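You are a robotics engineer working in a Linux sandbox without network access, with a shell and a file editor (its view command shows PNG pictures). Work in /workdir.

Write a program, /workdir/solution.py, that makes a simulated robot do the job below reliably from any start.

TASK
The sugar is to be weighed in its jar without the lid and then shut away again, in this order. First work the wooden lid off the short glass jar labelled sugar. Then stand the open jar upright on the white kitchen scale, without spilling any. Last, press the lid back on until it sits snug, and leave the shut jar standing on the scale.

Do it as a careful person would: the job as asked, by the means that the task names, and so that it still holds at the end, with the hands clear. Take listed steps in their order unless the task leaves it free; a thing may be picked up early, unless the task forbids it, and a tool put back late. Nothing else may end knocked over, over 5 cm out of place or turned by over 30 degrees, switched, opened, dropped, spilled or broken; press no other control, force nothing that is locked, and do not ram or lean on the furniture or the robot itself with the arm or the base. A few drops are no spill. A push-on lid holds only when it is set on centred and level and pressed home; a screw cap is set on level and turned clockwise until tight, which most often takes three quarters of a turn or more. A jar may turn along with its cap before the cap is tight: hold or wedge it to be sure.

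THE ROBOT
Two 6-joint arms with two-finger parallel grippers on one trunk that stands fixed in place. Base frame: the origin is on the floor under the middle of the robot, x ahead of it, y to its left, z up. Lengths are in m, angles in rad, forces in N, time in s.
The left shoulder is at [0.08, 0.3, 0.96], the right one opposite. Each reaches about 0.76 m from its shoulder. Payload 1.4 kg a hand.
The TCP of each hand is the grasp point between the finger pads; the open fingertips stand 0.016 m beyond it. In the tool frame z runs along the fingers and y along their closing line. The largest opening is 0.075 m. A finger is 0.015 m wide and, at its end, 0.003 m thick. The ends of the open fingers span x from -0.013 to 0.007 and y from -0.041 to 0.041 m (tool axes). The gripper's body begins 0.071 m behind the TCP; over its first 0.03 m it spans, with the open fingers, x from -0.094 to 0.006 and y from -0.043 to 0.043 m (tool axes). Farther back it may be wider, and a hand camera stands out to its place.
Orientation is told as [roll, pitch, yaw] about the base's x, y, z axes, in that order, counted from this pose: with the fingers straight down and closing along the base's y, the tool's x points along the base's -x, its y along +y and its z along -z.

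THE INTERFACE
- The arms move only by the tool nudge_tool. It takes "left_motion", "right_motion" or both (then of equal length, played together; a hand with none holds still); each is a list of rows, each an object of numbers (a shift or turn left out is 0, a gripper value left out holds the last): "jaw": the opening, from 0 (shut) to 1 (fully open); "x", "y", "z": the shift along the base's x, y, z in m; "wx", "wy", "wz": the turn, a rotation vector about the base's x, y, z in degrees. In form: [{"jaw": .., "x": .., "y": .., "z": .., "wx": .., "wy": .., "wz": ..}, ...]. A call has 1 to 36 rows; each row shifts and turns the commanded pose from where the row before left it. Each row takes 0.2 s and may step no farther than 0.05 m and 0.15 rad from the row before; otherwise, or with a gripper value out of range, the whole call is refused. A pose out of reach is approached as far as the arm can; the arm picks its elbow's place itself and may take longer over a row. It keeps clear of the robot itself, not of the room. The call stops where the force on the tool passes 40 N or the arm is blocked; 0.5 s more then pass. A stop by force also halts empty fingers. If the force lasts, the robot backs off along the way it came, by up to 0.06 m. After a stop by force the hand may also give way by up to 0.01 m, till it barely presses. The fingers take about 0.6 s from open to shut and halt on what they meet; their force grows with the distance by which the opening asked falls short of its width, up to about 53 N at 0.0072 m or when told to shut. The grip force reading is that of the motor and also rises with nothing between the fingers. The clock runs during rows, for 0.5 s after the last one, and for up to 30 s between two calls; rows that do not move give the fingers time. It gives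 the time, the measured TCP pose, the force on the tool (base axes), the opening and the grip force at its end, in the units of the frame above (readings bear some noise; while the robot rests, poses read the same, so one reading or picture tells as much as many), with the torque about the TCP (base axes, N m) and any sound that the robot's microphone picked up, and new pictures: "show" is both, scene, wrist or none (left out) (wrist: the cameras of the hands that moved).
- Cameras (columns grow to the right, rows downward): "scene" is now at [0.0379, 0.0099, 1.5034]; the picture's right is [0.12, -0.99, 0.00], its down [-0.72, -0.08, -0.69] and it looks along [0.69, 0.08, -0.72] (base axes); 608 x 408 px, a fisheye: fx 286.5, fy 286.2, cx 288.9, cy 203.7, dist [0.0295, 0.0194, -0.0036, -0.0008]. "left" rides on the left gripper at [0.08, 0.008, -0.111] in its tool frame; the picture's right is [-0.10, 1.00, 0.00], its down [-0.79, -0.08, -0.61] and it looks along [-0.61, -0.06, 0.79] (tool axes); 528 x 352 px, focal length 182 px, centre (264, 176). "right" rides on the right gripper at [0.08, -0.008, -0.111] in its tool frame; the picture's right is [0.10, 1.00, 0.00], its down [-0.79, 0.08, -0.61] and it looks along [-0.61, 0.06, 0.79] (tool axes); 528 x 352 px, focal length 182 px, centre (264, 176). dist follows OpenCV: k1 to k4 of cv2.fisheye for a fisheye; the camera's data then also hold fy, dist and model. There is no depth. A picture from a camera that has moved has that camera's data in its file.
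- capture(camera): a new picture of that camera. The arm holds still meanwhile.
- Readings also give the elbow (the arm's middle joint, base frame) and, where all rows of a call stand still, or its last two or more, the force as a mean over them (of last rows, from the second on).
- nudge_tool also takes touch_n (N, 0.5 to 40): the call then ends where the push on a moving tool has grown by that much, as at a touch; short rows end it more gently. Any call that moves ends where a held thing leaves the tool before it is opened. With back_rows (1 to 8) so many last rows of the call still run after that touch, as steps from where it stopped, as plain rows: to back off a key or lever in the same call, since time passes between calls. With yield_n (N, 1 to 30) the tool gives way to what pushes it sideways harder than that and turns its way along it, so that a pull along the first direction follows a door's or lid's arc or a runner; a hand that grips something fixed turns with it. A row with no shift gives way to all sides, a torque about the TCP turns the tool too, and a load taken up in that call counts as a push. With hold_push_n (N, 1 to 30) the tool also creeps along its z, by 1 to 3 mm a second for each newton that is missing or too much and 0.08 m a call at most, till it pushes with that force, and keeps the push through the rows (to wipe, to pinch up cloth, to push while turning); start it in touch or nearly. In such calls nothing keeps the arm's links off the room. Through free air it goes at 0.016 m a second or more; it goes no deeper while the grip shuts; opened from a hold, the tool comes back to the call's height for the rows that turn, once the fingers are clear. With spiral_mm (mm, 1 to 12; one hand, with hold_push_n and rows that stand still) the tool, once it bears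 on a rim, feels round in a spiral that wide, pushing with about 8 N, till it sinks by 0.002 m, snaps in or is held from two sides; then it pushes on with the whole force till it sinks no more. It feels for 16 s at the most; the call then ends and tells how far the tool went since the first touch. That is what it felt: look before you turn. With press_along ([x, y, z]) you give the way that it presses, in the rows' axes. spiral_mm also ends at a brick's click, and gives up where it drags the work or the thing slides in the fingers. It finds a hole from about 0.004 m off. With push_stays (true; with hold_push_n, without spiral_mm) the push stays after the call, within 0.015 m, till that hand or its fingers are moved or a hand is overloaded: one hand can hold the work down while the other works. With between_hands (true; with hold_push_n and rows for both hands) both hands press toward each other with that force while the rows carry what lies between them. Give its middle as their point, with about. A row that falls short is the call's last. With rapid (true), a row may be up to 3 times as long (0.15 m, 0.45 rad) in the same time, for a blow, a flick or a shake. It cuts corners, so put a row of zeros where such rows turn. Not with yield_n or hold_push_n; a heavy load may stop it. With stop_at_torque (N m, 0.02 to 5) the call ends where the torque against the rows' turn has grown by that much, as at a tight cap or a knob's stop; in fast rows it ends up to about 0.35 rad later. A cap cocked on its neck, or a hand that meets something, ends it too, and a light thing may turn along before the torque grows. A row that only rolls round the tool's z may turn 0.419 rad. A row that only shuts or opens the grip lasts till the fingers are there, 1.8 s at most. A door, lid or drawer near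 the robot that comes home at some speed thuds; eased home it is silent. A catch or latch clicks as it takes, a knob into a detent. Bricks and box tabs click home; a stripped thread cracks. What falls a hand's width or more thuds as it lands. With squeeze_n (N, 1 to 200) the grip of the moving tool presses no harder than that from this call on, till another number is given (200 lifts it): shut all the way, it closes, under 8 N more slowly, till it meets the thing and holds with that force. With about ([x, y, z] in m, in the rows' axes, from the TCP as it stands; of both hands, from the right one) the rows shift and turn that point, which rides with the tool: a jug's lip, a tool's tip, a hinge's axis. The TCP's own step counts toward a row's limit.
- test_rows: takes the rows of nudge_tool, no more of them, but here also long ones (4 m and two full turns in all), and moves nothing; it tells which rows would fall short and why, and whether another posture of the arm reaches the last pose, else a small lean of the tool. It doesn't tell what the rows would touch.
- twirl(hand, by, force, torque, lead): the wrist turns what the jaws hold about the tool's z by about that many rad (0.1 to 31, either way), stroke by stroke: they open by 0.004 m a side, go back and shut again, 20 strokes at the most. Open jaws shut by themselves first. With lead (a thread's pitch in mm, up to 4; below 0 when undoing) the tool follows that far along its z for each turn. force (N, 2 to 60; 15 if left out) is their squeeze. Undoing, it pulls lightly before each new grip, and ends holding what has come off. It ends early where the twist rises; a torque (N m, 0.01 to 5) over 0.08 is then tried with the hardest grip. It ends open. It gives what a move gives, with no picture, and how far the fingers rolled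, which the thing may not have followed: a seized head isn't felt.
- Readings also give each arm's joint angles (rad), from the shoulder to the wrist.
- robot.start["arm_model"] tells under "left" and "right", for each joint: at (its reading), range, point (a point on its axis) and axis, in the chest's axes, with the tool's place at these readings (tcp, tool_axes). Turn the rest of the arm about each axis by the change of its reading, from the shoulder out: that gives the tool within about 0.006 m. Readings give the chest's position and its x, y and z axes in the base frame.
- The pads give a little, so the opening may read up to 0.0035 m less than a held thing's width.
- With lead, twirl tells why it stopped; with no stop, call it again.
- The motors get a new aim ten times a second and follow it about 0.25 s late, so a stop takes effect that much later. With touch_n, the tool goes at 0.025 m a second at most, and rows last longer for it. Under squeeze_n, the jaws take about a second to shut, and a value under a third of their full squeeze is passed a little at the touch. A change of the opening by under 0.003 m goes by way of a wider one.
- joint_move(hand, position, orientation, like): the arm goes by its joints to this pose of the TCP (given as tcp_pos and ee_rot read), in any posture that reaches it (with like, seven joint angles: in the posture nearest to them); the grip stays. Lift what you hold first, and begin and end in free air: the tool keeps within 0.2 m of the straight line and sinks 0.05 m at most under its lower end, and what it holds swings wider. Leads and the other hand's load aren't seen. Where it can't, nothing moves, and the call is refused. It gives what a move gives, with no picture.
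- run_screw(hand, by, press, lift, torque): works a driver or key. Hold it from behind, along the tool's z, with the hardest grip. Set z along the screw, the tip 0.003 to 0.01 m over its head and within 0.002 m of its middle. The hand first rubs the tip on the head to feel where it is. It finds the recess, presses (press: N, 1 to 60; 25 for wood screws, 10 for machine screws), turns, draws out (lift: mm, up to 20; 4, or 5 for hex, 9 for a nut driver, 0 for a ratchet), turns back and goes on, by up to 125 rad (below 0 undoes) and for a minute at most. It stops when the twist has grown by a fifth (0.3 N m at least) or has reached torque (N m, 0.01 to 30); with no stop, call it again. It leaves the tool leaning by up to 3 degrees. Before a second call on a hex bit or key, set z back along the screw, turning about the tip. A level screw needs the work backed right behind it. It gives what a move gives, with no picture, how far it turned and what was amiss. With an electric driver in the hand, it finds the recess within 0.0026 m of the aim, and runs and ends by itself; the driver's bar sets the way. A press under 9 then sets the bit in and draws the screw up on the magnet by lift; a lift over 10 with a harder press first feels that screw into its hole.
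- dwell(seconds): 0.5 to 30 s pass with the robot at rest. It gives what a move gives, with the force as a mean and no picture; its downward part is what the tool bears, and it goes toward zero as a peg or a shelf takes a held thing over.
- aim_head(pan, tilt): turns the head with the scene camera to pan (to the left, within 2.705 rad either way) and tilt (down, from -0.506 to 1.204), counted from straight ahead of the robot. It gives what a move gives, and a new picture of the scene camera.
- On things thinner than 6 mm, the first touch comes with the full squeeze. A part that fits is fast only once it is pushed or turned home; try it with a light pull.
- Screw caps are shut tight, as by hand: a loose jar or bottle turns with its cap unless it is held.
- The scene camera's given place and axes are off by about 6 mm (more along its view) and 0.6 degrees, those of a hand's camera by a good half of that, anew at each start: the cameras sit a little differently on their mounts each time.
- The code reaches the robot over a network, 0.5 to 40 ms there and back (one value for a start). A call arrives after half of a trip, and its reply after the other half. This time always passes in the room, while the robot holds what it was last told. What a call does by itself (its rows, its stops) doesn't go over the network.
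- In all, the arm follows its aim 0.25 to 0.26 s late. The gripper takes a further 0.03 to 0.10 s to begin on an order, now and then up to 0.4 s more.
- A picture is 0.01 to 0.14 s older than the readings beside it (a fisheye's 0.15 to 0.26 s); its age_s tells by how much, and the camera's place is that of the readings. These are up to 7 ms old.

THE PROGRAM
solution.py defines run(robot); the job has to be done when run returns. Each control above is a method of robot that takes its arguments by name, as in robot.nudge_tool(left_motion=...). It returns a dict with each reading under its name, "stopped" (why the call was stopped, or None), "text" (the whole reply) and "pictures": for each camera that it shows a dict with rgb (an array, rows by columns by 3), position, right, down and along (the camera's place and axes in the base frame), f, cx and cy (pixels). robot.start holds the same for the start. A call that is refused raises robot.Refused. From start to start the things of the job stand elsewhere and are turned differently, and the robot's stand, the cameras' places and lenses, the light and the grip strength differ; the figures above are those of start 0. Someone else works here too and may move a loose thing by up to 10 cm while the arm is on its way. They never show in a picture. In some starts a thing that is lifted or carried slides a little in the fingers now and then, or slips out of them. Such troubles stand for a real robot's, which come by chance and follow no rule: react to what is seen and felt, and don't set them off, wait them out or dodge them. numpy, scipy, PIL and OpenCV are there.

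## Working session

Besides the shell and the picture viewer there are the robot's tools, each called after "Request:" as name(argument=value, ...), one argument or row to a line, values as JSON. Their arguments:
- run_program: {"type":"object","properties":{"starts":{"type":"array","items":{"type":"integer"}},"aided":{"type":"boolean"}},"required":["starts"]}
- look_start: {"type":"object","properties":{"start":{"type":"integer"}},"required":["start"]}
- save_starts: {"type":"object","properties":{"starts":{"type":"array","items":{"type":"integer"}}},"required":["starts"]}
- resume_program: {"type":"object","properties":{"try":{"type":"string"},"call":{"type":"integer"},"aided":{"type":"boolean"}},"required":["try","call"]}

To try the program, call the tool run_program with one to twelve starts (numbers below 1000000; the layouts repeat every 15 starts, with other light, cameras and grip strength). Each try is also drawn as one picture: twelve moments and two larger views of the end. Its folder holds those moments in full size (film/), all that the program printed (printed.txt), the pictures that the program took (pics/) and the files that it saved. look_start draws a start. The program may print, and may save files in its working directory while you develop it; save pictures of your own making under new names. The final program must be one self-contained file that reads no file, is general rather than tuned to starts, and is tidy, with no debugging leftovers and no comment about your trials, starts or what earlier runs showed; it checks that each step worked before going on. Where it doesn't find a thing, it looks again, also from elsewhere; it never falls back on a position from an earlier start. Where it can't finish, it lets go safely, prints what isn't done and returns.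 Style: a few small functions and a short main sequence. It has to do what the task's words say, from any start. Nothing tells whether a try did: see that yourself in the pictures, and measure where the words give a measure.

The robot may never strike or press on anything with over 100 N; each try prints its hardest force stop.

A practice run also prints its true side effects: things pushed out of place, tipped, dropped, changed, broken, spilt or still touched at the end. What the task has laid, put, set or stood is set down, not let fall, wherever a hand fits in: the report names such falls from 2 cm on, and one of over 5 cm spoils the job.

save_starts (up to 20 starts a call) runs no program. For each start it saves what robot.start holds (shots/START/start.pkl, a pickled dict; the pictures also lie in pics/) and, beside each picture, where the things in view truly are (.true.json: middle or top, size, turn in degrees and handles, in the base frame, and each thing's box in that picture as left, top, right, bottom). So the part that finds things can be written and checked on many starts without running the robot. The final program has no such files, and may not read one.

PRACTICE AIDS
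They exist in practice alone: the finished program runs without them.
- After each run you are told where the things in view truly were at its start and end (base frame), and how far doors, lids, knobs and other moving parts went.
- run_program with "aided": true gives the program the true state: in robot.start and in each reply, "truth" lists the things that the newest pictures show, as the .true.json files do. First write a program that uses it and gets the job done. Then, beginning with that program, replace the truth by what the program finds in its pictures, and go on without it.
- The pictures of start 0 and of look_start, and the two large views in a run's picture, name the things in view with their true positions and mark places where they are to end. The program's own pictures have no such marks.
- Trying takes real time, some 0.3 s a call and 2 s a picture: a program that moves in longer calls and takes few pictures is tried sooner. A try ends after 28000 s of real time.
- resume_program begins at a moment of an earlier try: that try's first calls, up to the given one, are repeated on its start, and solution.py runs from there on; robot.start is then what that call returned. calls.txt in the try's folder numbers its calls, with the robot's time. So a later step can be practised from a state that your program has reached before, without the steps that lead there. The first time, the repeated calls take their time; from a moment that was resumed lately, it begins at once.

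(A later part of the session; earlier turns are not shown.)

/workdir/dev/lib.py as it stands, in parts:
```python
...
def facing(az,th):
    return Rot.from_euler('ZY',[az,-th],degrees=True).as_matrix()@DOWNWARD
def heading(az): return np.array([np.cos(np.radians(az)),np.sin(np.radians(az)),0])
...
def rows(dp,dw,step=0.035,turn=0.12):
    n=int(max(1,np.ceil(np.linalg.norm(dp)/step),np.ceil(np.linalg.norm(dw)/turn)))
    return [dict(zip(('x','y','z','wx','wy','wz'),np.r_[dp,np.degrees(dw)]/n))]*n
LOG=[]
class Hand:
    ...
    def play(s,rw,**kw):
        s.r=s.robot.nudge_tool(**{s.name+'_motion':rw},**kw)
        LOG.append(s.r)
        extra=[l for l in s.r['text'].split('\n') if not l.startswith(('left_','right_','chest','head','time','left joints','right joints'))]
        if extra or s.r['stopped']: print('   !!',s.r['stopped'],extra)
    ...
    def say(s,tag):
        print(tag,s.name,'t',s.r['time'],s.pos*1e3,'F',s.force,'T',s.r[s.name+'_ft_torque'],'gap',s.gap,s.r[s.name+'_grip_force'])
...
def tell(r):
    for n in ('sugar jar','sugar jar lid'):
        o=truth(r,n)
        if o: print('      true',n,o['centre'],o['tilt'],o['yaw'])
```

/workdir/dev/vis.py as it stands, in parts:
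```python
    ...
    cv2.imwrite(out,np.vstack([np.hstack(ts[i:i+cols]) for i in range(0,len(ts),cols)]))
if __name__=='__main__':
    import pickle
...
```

View /workdir/view/s.png

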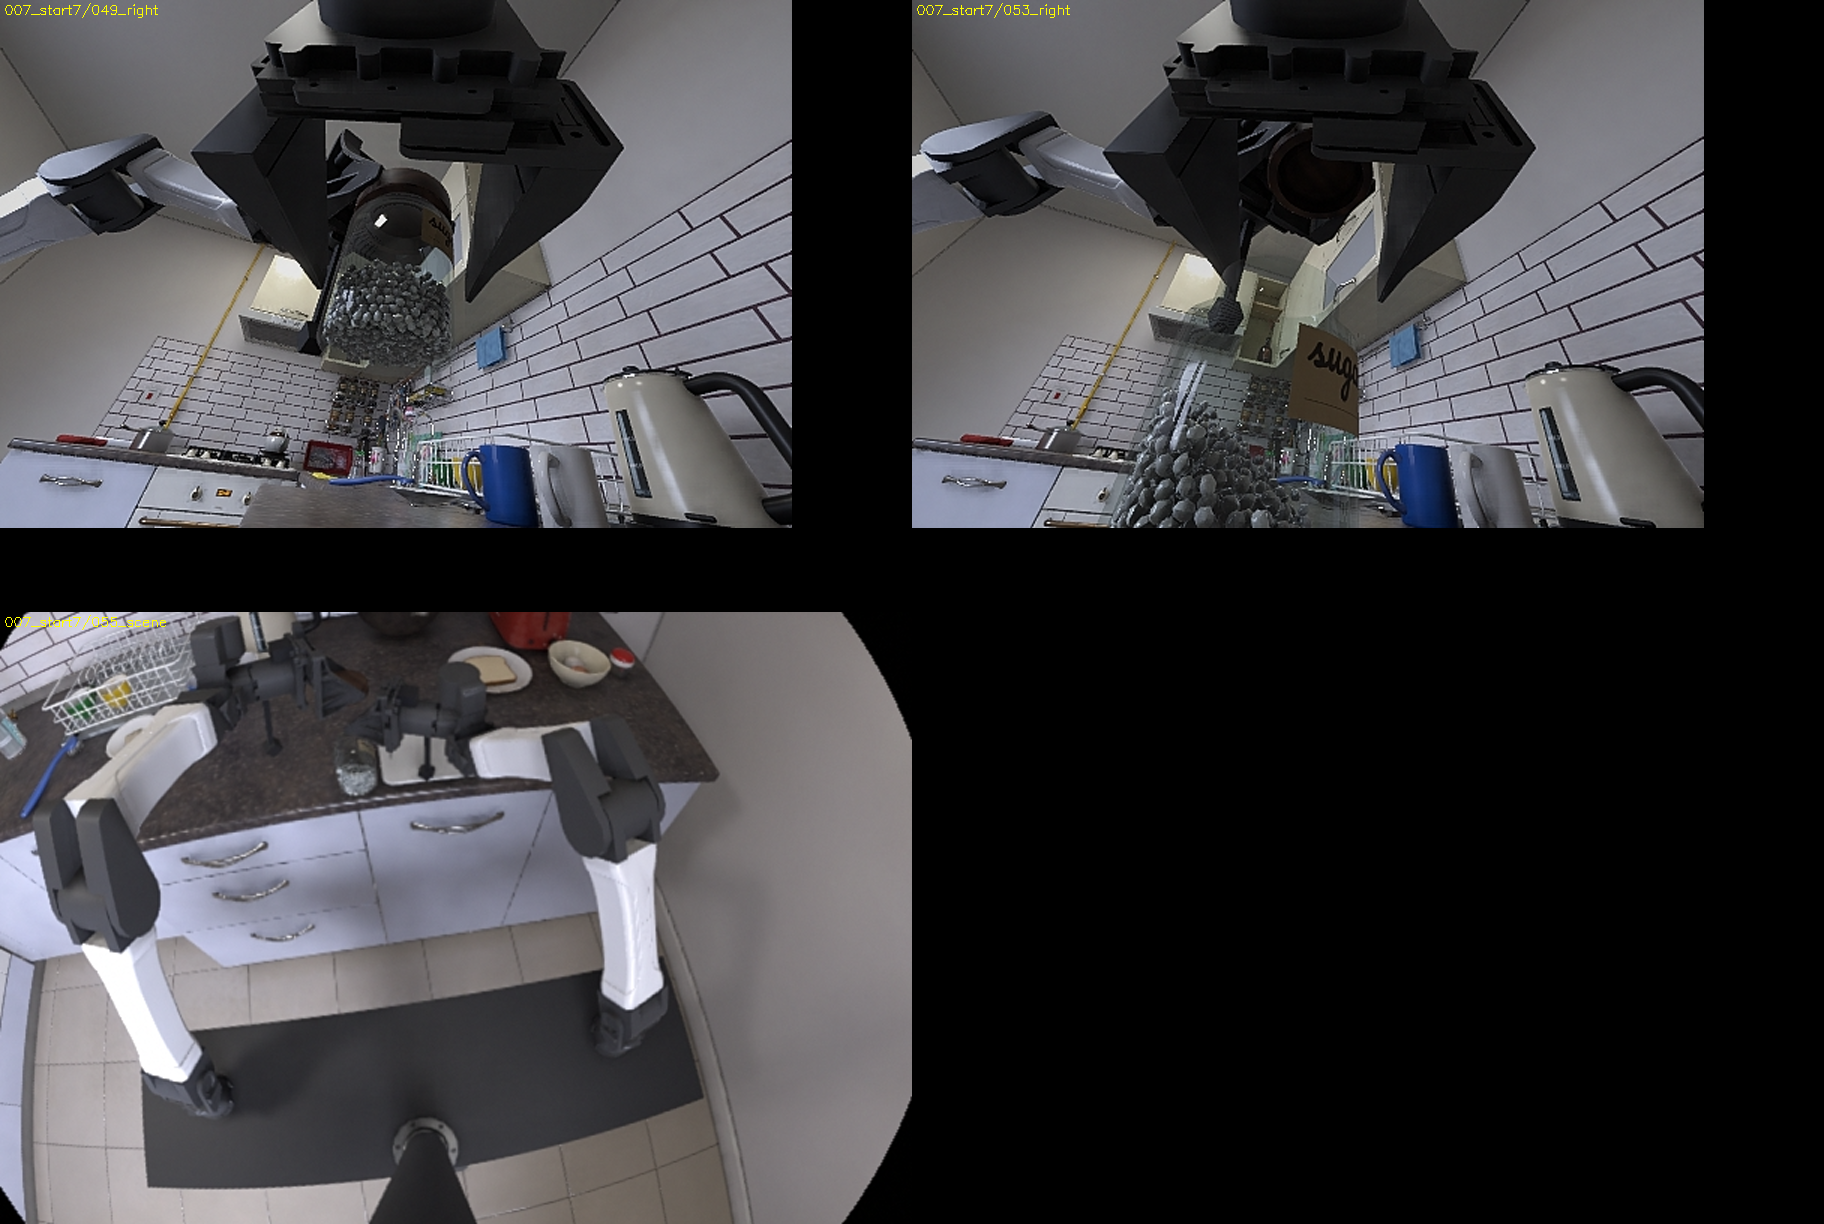

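```bash
cd /workdir/dev; cat >> lib.py <<'E'
def both(L,R,lr,rr,**kw):
    L.r=R.r=L.robot.nudge_tool(left_motion=lr,right_motion=rr,**kw); LOG.append(L.r)
    extra=[l for l in L.r['text'].split('\n') if not l.startswith(('left_','right_','chest','head','time','left joints','right joints'))]
    if extra or L.r['stopped']: print('   !!',L.r['stopped'],extra)
def run(robot):
    try: main(robot)
    finally: pickle.dump(LOG,open('log.pkl','wb'))
E
cat > e5.py <<'E'
def main(robot):
    L,R=Hand(robot,'left'),Hand(robot,'right')
    L.play([{'z':0.01}]*3); R.play([{'z':0.01}]*3); R.play([{}]); tell(R.r); R.say('')
    d=heading(70)
    R.play(rows(0.03*d,np.zeros(3),0.01)+[{'jaw':0},{},{}]); R.say('gripped'); L.r=R.r; L.say('')
    both(L,R,[{}],[{}]); tell(L.r)
    for i in range(25):
        both(L,R,[{'z':0.002}]*2,[{'z':-0.002}]*2)
        print(i,L.pos*1e3,R.pos*1e3,L.force,R.force,L.r['left_ft_torque'],L.r['right_ft_torque'],[ (o['centre'][2],o['tilt']) for o in L.r.get('truth',[]) if 'sugar' in o['name']])
        if L.r.get('heard'): break
E
cat lib.py e5.py > ../solution.py
```

```text
(no output)
```

Request:
resume_program(
  try="007_start7",
  call=41,
  aided=true,
)

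```text
start 7: the program ran to its end; ended at 53 s after 6 calls; force stops 0; side effects: jar sugar is still touched; jar sugar/cap is still touched; jar sugar does not stay where it was left; picture: runs/008_start7/film.png
truly, at the start (base frame, m): sugar jar middle [0.581, 0.047, 0.934], turned 81.0 degrees; kitchen scale pan top [0.63, -0.112, 0.898], turned 0.0 degrees; kitchen scale middle [0.63, -0.13, 0.889], turned 0.0 degrees; sugar jar lid middle [0.581, 0.047, 0.987], turned 81.0 degrees; cutlery drawer middle [0.748, 0.335, 0.743], slid to 0.0 (shut 0.0, open 0.4)
truly, at the end (base frame, m): sugar jar middle [0.58, 0.022, 1.033], turned 37.0 degrees; sugar jar lid middle [0.584, 0.022, 1.121], turned 35.0 degrees; kitchen scale middle [0.63, -0.13, 0.889], turned 0.0 degrees; mug middle [0.915, 0.255, 0.927], turned -155.0 degrees; cutlery drawer middle [0.748, 0.335, 0.743], slid to 0.0 (shut 0.0, open 0.4)
truly, parts that move: cutlery drawer slides from 0 (shut) to 400 (open) mm: 0 at the start, 0 to 0 on the way, 0 at the end
      true sugar jar [0.58, 0.021, 1.053] 1 37.0
      true sugar jar lid [0.58, 0.021, 1.106] 1 37.0
 right t 49.1 [ 570.1   -7.1 1013.9] F [-0.4 -0.7 -1.6] T [0.0, -0.01, 0.07] gap 0.0749 0.1
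gripped right t 51.0 [ 580.    21.5 1032.9] F [-4.1 -1.5  0.5] T [0.15, -0.05, 0.08] gap 0.0714 58.7
 left t 51.0 [ 578.8   20.2 1118. ] F [-1.3  1.5 -6. ] T [-0.14, -0.12, -0.03] gap 0.0679 58.9
      true sugar jar [0.581, 0.022, 1.053] 1 37.0
      true sugar jar lid [0.581, 0.022, 1.106] 1 37.0
   !! None ['heard: pop']
0 [ 581.5   20.6 1133.6] [ 577.8   21.2 1013.5] [-4.4  1.6 -5.4] [ 0.  -1.3  0.1] [0.02, 0.02, 0.07] [0.07, -0.04, 0.02] [(1.033, 3), (1.121, 7)]
```

```bash
cd /workdir/dev; cat > geo.py <<'E'
from lib import *
from scipy.spatial import cKDTree
def cloud(gap):
    P=[]
    for z in np.arange(-0.07,0.0161,0.002):
        top=np.interp(z,[-0.07,-0.045,0.016],[-0.094,-0.09,-0.005])
        t=np.interp(z,[-0.07,-0.06,-0.0107,0.016],[0.033,0.033,0.0074,0.003])
        for x in np.linspace(top,0.006,int((0.006-top)/0.002)+2):
            for y in (0,t) if top<x<0.006 else np.linspace(0,t,6):
                P+= [(x,gap/2+y,z),(x,-gap/2-y,z)]
    for x in np.arange(-0.094,0.007,0.004):
        for y in np.arange(-0.06,0.061,0.004): P.append((x,y,-0.06))
    return np.array(P)
def clear(thj,hj,sj,thl,sl,S):
    a=cloud(0.07)@facing(0,thj).T+[-sj,0,hj]; T=cKDTree(a)
    b=cloud(0.075)@facing(S,thl).T-sl*heading(S)+[0,0,0.109]
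    return min(T.query(b+[0,0,dz])[0].min() for dz in (0,0.02))
def reach(side,P,az,th):
    # returns wrist distance, wrist yaw, wrist pitch
    A=facing(az,th); w=P+A@[-0.0445,0,-0.166]  # point on roll axis where yaw axis crosses
    base=np.array([0.06,side*0.3,0.96]); v=w-base; pl=np.arctan2(v[1],v[0]); z=Rot.from_euler('z',-pl).apply(A[:,2])
    yaw=np.degrees(np.arcsin(z[1])); d=np.array([z[0],z[2]]);d/=np.linalg.norm(d)
    q=np.array([np.hypot(*v[:2])-0.02,v[2]])-0.074*d
    return np.linalg.norm(q),yaw
if __name__=='__main__':
    for thj,hj in ((68,.07),(65,.06),(75,.078)):
      for sj in (0.008,0.02,0.028):
        print('jar th',thj,'short',sj,[ (S,int(1e3*clear(thj,hj,sj,75,0.007,S))) for S in (120,130,140,150,160,170,180)])
    for Wp in ((0.635,0.085),(0.62,0.02),(0.585,0.085),(0.535,0.085),(0.535,-0.015)):
        print(Wp)
        for th in (70,80,90): print('  R lid',th,[(az,int(1e3*reach(-1,np.r_[Wp,0.989]-0.007*heading(az),az,th)[0])) for az in range(40,101,10)])
        for th in (68,): print('  L jar',th,[(az,int(1e3*r[0]),int(r[1])) for az in range(-50,-101,-10) for r in [reach(1,np.r_[Wp,0.95]-0.025*heading(az),az,th)]])
    import kin
    q,e,m=kin.ik('right',np.array([.635,.085,.989]),facing(50,80)); print(q*100,e,reach(-1,np.array([.635,.085,.989]),50,80),np.linalg.norm(np.subtract(*[kin.fk('right',q,True)[2][k] for k in (1,3)]))*1e3)
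E
python3 geo.py
```

```text
jar th 68 short 0.008 [(120, 0), (130, 0), (140, 0), (150, 0), (160, 0), (170, 0), (180, 0)]
jar th 68 short 0.02 [(120, 0), (130, 0), (140, 0), (150, 0), (160, 0), (170, 0), (180, 3)]
jar th 68 short 0.028 [(120, 0), (130, 0), (140, 0), (150, 0), (160, 0), (170, 4), (180, 11)]
jar th 65 short 0.008 [(120, 0), (130, 0), (140, 0), (150, 0), (160, 0), (170, 0), (180, 0)]
jar th 65 short 0.02 [(120, 0), (130, 0), (140, 0), (150, 0), (160, 0), (170, 0), (180, 3)]
jar th 65 short 0.028 [(120, 0), (130, 0), (140, 0), (150, 0), (160, 0), (170, 4), (180, 11)]
jar th 75 short 0.008 [(120, 0), (130, 0), (140, 0), (150, 0), (160, 0), (170, 0), (180, 0)]
jar th 75 short 0.02 [(120, 0), (130, 0), (140, 0), (150, 0), (160, 0), (170, 0), (180, 3)]
jar th 75 short 0.028 [(120, 0), (130, 0), (140, 0), (150, 0), (160, 0), (170, 4), (180, 11)]
(0.635, 0.085)
  R lid 70 [(40, 480), (50, 487), (60, 500), (70, 519), (80, 544), (90, 576), (100, 621)]
  R lid 80 [(40, 452), (50, 459), (60, 472), (70, 491), (80, 516), (90, 546), (100, 590)]
  R lid 90 [(40, 432), (50, 440), (60, 454), (70, 473), (80, 497), (90, 524), (100, 552)]
  L jar 68 [(-50, 413, -35), (-60, 438, -46), (-70, 470, -55), (-80, 512, -63), (-90, 565, -67), (-100, 623, -67)]
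(0.62, 0.02)
  R lid 70 [(40, 438), (50, 448), (60, 463), (70, 485), (80, 513), (90, 551), (100, 602)]
  R lid 80 [(40, 409), (50, 419), (60, 435), (70, 456), (80, 483), (90, 519), (100, 580)]
  R lid 90 [(40, 388), (50, 399), (60, 415), (70, 437), (80, 462), (90, 490), (100, 519)]
  L jar 68 [(-50, 413, -28), (-60, 433, -39), (-70, 461, -50), (-80, 496, -58), (-90, 542, -65), (-100, 599, -67)]
(0.585, 0.085)
  R lid 70 [(40, 441), (50, 446), (60, 458), (70, 476), (80, 499), (90, 530), (100, 572)]
  R lid 80 [(40, 412), (50, 417), (60, 429), (70, 447), (80, 471), (90, 500), (100, 541)]
  R lid 90 [(40, 391), (50, 397), (60, 410), (70, 428), (80, 451), (90, 477), (100, 506)]
  L jar 68 [(-50, 367, -34), (-60, 390, -45), (-70, 422, -55), (-80, 463, -62), (-90, 516, -67), (-100, 574, -67)]
(0.535, 0.085)
  R lid 70 [(40, 404), (50, 407), (60, 417), (70, 434), (80, 456), (90, 485), (100, 525)]
  R lid 80 [(40, 373), (50, 377), (60, 388), (70, 404), (80, 427), (90, 455), (100, 493)]
  R lid 90 [(40, 352), (50, 356), (60, 367), (70, 384), (80, 406), (90, 432), (100, 460)]
  L jar 68 [(-50, 321, -33), (-60, 344, -44), (-70, 375, -54), (-80, 416, -62), (-90, 468, -67), (-100, 525, -67)]
(0.535, -0.015)
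  R lid 70 [(40, 354), (50, 363), (60, 378), (70, 400), (80, 429), (90, 468), (100, 520)]
  R lid 80 [(40, 322), (50, 331), (60, 347), (70, 369), (80, 397), (90, 434), (100, 501)]
  R lid 90 [(40, 299), (50, 309), (60, 325), (70, 347), (80, 372), (90, 400), (100, 430)]
  L jar 68 [(-50, 351, -21), (-60, 367, -33), (-70, 389, -44), (-80, 420, -54), (-90, 460, -61), (-100, 511, -66)]
[ 51.   88.5 113.4 -26.2 121.4  -6.6] 6.005248657392907e-10 (np.float64(0.4659454706932309), np.float64(20.444095431952302)) 465.49975792483326
```

```bash
cd /workdir; ls -la . dev runs; cat dev/lib.py
```

```text
.:
total 44
drwxr-xr-x  8 agent agent  4096 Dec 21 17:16 .
drwxr-xr-x 22 root  root   4096 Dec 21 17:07 ..
drwxr-xr-x  2 agent agent  4096 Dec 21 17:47 dev
drwxr-xr-x  2 agent agent  4096 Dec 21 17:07 pics
drwxr-xr-x  8 agent agent  4096 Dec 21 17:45 runs
drwxr-xr-x 37 agent agent  4096 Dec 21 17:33 shots
-rw-r--r--  1 agent agent 10193 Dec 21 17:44 solution.py
drwxr-xr-x  3 agent agent  4096 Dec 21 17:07 start0
drwxr-xr-x  2 agent agent  4096 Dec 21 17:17 view

dev:
total 84
drwxr-xr-x 2 agent agent 4096 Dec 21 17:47 .
drwxr-xr-x 8 agent agent 4096 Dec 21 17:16 ..
-rw-r--r-- 1 agent agent 1417 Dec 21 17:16 base0.py
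-rw-r--r-- 1 agent agent 1593 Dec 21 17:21 base1.py
-rw-r--r-- 1 agent agent  833 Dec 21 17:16 e1.py
-rw-r--r-- 1 agent agent  931 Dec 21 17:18 e2.py
-rw-r--r-- 1 agent agent 1004 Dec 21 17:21 e3.py
-rw-r--r-- 1 agent agent 1756 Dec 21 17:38 e4.py
-rw-r--r-- 1 agent agent  593 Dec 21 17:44 e5.py
-rw-r--r-- 1 agent agent 2986 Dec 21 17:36 fing.py
-rw-r--r-- 1 agent agent 2124 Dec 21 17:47 geo.py
-rw-r--r-- 1 agent agent 2143 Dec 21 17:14 kin.py
-rw-r--r-- 1 agent agent 9600 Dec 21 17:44 lib.py
-rw-r--r-- 1 agent agent 3344 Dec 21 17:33 sc.py
-rw-r--r-- 1 agent agent 1143 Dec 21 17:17 sheet.py
-rw-r--r-- 1 agent agent 1417 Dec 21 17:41 util.py
-rw-r--r-- 1 agent agent 5690 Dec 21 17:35 vis.py
-rw-r--r-- 1 agent agent 2277 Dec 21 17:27 vp.py

runs:
total 32
drwxr-xr-x 8 agent agent 4096 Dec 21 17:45 .
drwxr-xr-x 8 agent agent 4096 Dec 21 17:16 ..
drwxr-xr-x 4 agent agent 4096 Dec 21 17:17 002_start7
drwxr-xr-x 4 agent agent 4096 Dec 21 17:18 003_start7
drwxr-xr-x 4 agent agent 4096 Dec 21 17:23 004_start7
drwxr-xr-x 4 agent agent 4096 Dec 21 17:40 006_start7
drwxr-xr-x 4 agent agent 4096 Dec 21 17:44 007_start7
drwxr-xr-x 4 agent agent 4096 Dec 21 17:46 008_start7
import pickle
import cv2
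import numpy as np
from scipy.ndimage import gaussian_filter1d
from scipy.spatial.transform import Rotation as Rot
np.set_printoptions(precision=1,suppress=True,linewidth=200)
UP=np.array([0,0,1.])
DOWNWARD=np.diag([-1.,1,-1])
LID_R=0.0355
def ring(r,z,n=48):
    t=np.linspace(0,2*np.pi,n,endpoint=False); return np.c_[r*np.cos(t),r*np.sin(t),np.full(n,z)]
LID=np.r_[ring(LID_R,-0.01),ring(LID_R,0.0085),ring(LID_R-0.0015,0.01)]
FINGER=np.array([[-33.5,0,-24],[-21,0,-4],[-5.1,0,16],[6,0,16],[6,2.6,16],[6,7.4,-10.7],[6,15.5,-30],[6,23,-48]])/1000
def facing(az,th):
    return Rot.from_euler('ZY',[az,-th],degrees=True).as_matrix()@DOWNWARD
def heading(az): return np.array([np.cos(np.radians(az)),np.sin(np.radians(az)),0])
def axes(pic): return np.stack([pic['right'],pic['down'],pic['along']],1)
def project(pic,pts):
    c=(pts-pic['position'])@axes(pic)
    if 'dist' in pic:
        r=np.hypot(c[...,0],c[...,1])+1e-9; t=np.arctan2(r,c[...,2])
        s=t*np.polyval(np.r_[pic['dist'][::-1],1],t*t)/r
    else: s=1/np.maximum(c[...,2],1e-3)
    return c[...,:2]*s[...,None]*[pic['f'],pic.get('fy',pic['f'])]+[pic['cx']-.5,pic['cy']-.5]
def sample(im,uv):
    return cv2.remap(im,uv.astype('f4'),None,cv2.INTER_LINEAR,borderMode=cv2.BORDER_REPLICATE)
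def room_turn(pic):
    g=cv2.cvtColor(pic['rgb'],cv2.COLOR_RGB2GRAY)
    g=cv2.resize(g,None,fx=2,fy=2,interpolation=cv2.INTER_CUBIC)
    g=np.clip(g*(150/np.percentile(g,75)),0,255).astype(np.uint8)
    seg=cv2.createLineSegmentDetector().detect(g)[0].reshape(-1,2,2)/2+0.25
    mid=seg.mean(1); ln=np.linalg.norm(seg[:,0]-seg[:,1],axis=1)
    keep=(ln>10)&~((np.abs(mid[:,0]-pic['cx'])<150)&(mid[:,1]>135))
    seg,ln=seg[keep],ln[keep]
    rays=np.concatenate([(seg-[pic['cx'],pic['cy']])/pic['f'],np.ones((len(seg),2,1))],2)@axes(pic).T
    n=np.cross(rays[:,0],rays[:,1]); n/=np.linalg.norm(n,axis=1)[:,None]
    sig=0.004+0.25/ln
    grid=np.radians(np.arange(-9,9.1,1.5))
    cand=Rot.from_rotvec(np.stack(np.meshgrid(grid,grid,grid),-1).reshape(-1,3)).as_matrix()
    miss=np.abs(cand@n.T).min(1)
    R=cand[np.argmax((np.sqrt(ln)*np.exp(-0.5*(miss/(sig+0.01))**2)).sum(1))]
    for it in range(15):
        m=n@R.T; k=np.abs(m).argmin(1); res=m[np.arange(len(m)),k]
        Jc=np.cross(m,np.eye(3)[k])
        w=1/sig**2/(1+(res/(sig*(2 if it<5 else 1)))**2)**2
        H=(Jc*w[:,None]).T@Jc+np.eye(3)*100
        R=Rot.from_rotvec(-np.linalg.solve(H,Jc.T@(w*res))).as_matrix()@R
    return R,np.degrees(np.sqrt(np.linalg.eigvalsh(np.linalg.inv(H)).max()))
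def hull(shape):
    def edges(pic,c,R):
        pts=c+shape@R.T
        uv=project(pic,pts); h=cv2.convexHull(uv.astype('f4'),returnPoints=False)[:,0]
        return along_line(pic,pts[np.r_[h,h[0]]])
    return edges
def along_line(pic,pts,step=2.0):
    uv=project(pic,pts); d=np.diff(uv,axis=0); ln=np.linalg.norm(d,axis=1)+1e-9; s=np.r_[0,np.cumsum(ln)]
    t=np.arange(step/2,s[-1],step); k=np.searchsorted(s,t)-1
    return np.stack([np.interp(t,s,pts[:,i]) for i in range(3)],1),(d[:,::-1]*[1,-1]/ln[:,None])[k]
def fingers(gap):
    def edges(pic,c,R):
        one=FINGER+[0,gap/2,0]
        parts=[along_line(pic,c+p@R.T) for p in (one,one[::-1]*[1,-1,1])]
        return [np.concatenate(a) for a in zip(*parts)]
    return edges
def fit(pic,edges,c,feat,reaches,hide=None,R=np.eye(3),tilt=0,dbg=None):
    c=np.array(c,float)
    for reach in reaches:
        P,n=edges(pic,c,R); uv=project(pic,P)
        ok=(uv>3).all(1)&(uv<np.array(pic['rgb'].shape[1::-1])-4).all(1)
        if hide is not None: ok&=sample(hide,uv[None])[0]<0.5
        P,n,uv=P[ok],n[ok],uv[ok]
        if len(P)<10: return c,R,0
        t=np.arange(-reach-3,reach+3.01,0.25)
        prof=sample(feat,uv[:,None]+t[None,:,None]*n[:,None])
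        g=gaussian_filter1d(prof,3,axis=1,order=1)*4
        g=np.maximum(g,0) if g.ndim==2 else np.linalg.norm(g,axis=2)
        g=g*np.exp(-0.5*(t/reach)**2*0.5)*(np.abs(t)<=reach)
        k=g.argmax(1); off=t[k]; w0=np.clip(g.max(1)/(np.percentile(g.max(1),60)+1e-9),0,1)
        moves=[np.tile(e,(len(P),1)) for e in np.eye(3)]+[np.cross(e,P-c) for e in np.eye(3)[:2*bool(tilt)]]
        Jm=np.stack([((project(pic,P+1e-4*m)-uv)*n).sum(1)/1e-4 for m in moves],1)
        x=np.zeros(len(moves)); res=off
        for s in (reach,reach/2,reach/3,max(reach/4,.5)):
            w=w0/(1+(res/s)**2)
            x=np.linalg.solve((Jm*w[:,None]).T@Jm+np.diag([1e3]*3+[1.]*(len(moves)-3)),Jm.T@(w*off)); res=off-Jm@x
        c=c+x[:3]
        if tilt: R=Rot.from_rotvec([x[3],x[4],0]).as_matrix()@R
    if dbg is not None: dbg.update(uv=uv,pts=uv+off[:,None]*n,res=res,w=w0)
    return c,R,np.mean((np.abs(res)<0.8)*(w0>.2))
def woodness(rgb):
    L=np.log(cv2.GaussianBlur(rgb.astype('f4'),(0,0),0.8)+6)
    grey=np.median((L-L.mean(2,keepdims=True))[L.mean(2)>np.median(L)],axis=0)
    L=L-grey; rg=L[...,0]-L[...,1]; gb=L[...,1]-L[...,2]
    return (np.interp(rg,[0.08,0.2,0.55,0.8],[0,1,1,0])*np.interp(gb,[-0.02,0.08],[0,1])).astype('f4')
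def seek(pic,edges,guess,span,hide=None,inner=None,R=np.eye(3)):
    ray=guess-pic['position']; d=np.linalg.norm(ray); step=2.2*(ray@pic['along'])/pic['f']
    fwd=ray/d; side=np.cross([0,0,1],fwd); side/=np.linalg.norm(side); up=np.cross(fwd,side)
    im=cv2.GaussianBlur(np.sqrt(pic['rgb'].astype('f4')),(0,0),1.3)
    grad=[cv2.Sobel(im,-1,*k,scale=1/8) for k in ((1,0),(0,1))]
    if hide is not None: grad=[g*(1-hide[...,None]) for g in grad]
    a,b=np.meshgrid(np.arange(-span,span,step),np.arange(-span,span,step*3))
    flat=a.reshape(-1,1)*side+b.reshape(-1,1)*fwd
    out=[]
    for h in np.arange(-span,span,step):
        c=guess+h*up; P,n=edges(pic,c,R); k=np.linspace(0,len(P)-1,48).astype(int); P,n=P[k],n[k]
        uv=project(pic,P+flat[:,None]); gx,gy=(sample(g,uv) for g in grad)
        across=np.linalg.norm(gx*n[:,:1]+gy*n[:,1:],axis=2); along=np.linalg.norm(gx*n[:,1:]-gy*n[:,:1],axis=2)
        sc=(np.maximum(across-along,0)/(across+0.2)).mean(1)
        if inner is not None: sc+=0.4*sample(inner,project(pic,c+0.7*(P-c)+flat[:,None])).mean(1)
        out.append((sc.max(),c+flat[sc.argmax()]))
    return max(out,key=lambda o:o[0])
def find_lid(pic,guess,span=0.03,tilt=0,dbg=None,hide=None):
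    sc,c=seek(pic,hull(LID),np.array(guess,float),span,hide,woodness(pic['rgb']))
    c,R,q=fit(pic,hull(LID),c,np.sqrt(pic['rgb'].astype('f4')),(3,2,2,1.5),hide,tilt=tilt,dbg=dbg)
    if dbg is not None: dbg.update(sc=sc)
    return c,R,q
def rows(dp,dw,step=0.035,turn=0.12):
    n=int(max(1,np.ceil(np.linalg.norm(dp)/step),np.ceil(np.linalg.norm(dw)/turn)))
    return [dict(zip(('x','y','z','wx','wy','wz'),np.r_[dp,np.degrees(dw)]/n))]*n
LOG=[]
class Hand:
    def __init__(s,robot,name):
        s.robot,s.name,s.r=robot,name,robot.start
        s.turn=np.eye(3); s.mount=np.zeros(3); s.lead=np.zeros(6)
    def calibrate(s):
        pic=s.r['pictures'][s.name]
        c,_,q=fit(pic,fingers(s.gap),s.pos,np.sqrt(pic['rgb'].astype('f4').mean(2)),(10,8,6,4,3,2,2),R=s.rot)
        s.mount=(s.pos-c)@s.rot
        print(s.name,'mount',s.mount*1e3,q)
    pos=property(lambda s:np.array(s.r[s.name+'_tcp_pos']))
    rot=property(lambda s:s.turn@Rot.from_euler('xyz',s.r[s.name+'_ee_rot']).as_matrix()@DOWNWARD)
    gap=property(lambda s:s.r[s.name+'_finger_gap'])
    force=property(lambda s:np.array(s.r[s.name+'_contact_force']))
    def play(s,rw,**kw):
        s.r=s.robot.nudge_tool(**{s.name+'_motion':rw},**kw)
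        LOG.append(s.r)
        extra=[l for l in s.r['text'].split('\n') if not l.startswith(('left_','right_','chest','head','time','left joints','right joints'))]
        if extra or s.r['stopped']: print('   !!',s.r['stopped'],extra)
    def miss(s,P,A):
        return np.r_[P-s.pos,s.turn.T@Rot.from_matrix(A@s.rot.T).as_rotvec()]
    def go(s,P,A=None,step=0.035,**kw):
        A=s.rot if A is None else A
        e=s.miss(P,A)
        s.play(rows(e[:3]-s.lead[:3],e[3:]-s.lead[3:],step)+[{}],**kw)
        s.lead=s.miss(P,A)
        if s.r['stopped']: s.lead[:]=0
    def settle(s,P,A,tol=0.001,n=8):
        for i in range(n):
            e=s.miss(P,A)
            print('     settle',s.name,e[:3]*1e3,np.degrees(e[3:]),s.force)
            if np.linalg.norm(e[:3])<tol and np.linalg.norm(e[3:])<0.012: break
            s.play(rows(e[:3],e[3:])); s.lead+=s.miss(P,A)
    def look(s):
        s.play([{}],show='wrist')
        pic=s.r['pictures'][s.name]; s.turn=np.eye(3); A=s.rot
        s.turn,sd=room_turn(pic)
        s.pic=dict(pic,position=s.pos+s.turn@(pic['position']-s.pos+A@s.mount),**{k:s.turn@pic[k] for k in ('right','down','along')})
        s.r['view']=dict(s.pic,rgb=None,hand=s.name,tcp=s.pos,rot=s.rot)
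        print('  look',len(LOG),s.name,'turn',np.degrees(Rot.from_matrix(s.turn).as_rotvec()),round(sd,2))
        return s.pic
    def say(s,tag):
        print(tag,s.name,'t',s.r['time'],s.pos*1e3,'F',s.force,'T',s.r[s.name+'_ft_torque'],'gap',s.gap,s.r[s.name+'_grip_force'])
def truth(r,name):
    return ([o for o in r['truth'] if o['name']==name] or [None])[0]
def tell(r):
    for n in ('sugar jar','sugar jar lid'):
        o=truth(r,n)
        if o: print('      true',n,o['centre'],o['tilt'],o['yaw'])
def both(L,R,lr,rr,**kw):
    L.r=R.r=L.robot.nudge_tool(left_motion=lr,right_motion=rr,**kw); LOG.append(L.r)
    extra=[l for l in L.r['text'].split('\n') if not l.startswith(('left_','right_','chest','head','time','left joints','right joints'))]
    if extra or L.r['stopped']: print('   !!',L.r['stopped'],extra)
def run(robot):
    try: main(robot)
    finally: pickle.dump(LOG,open('log.pkl','wb'))
```

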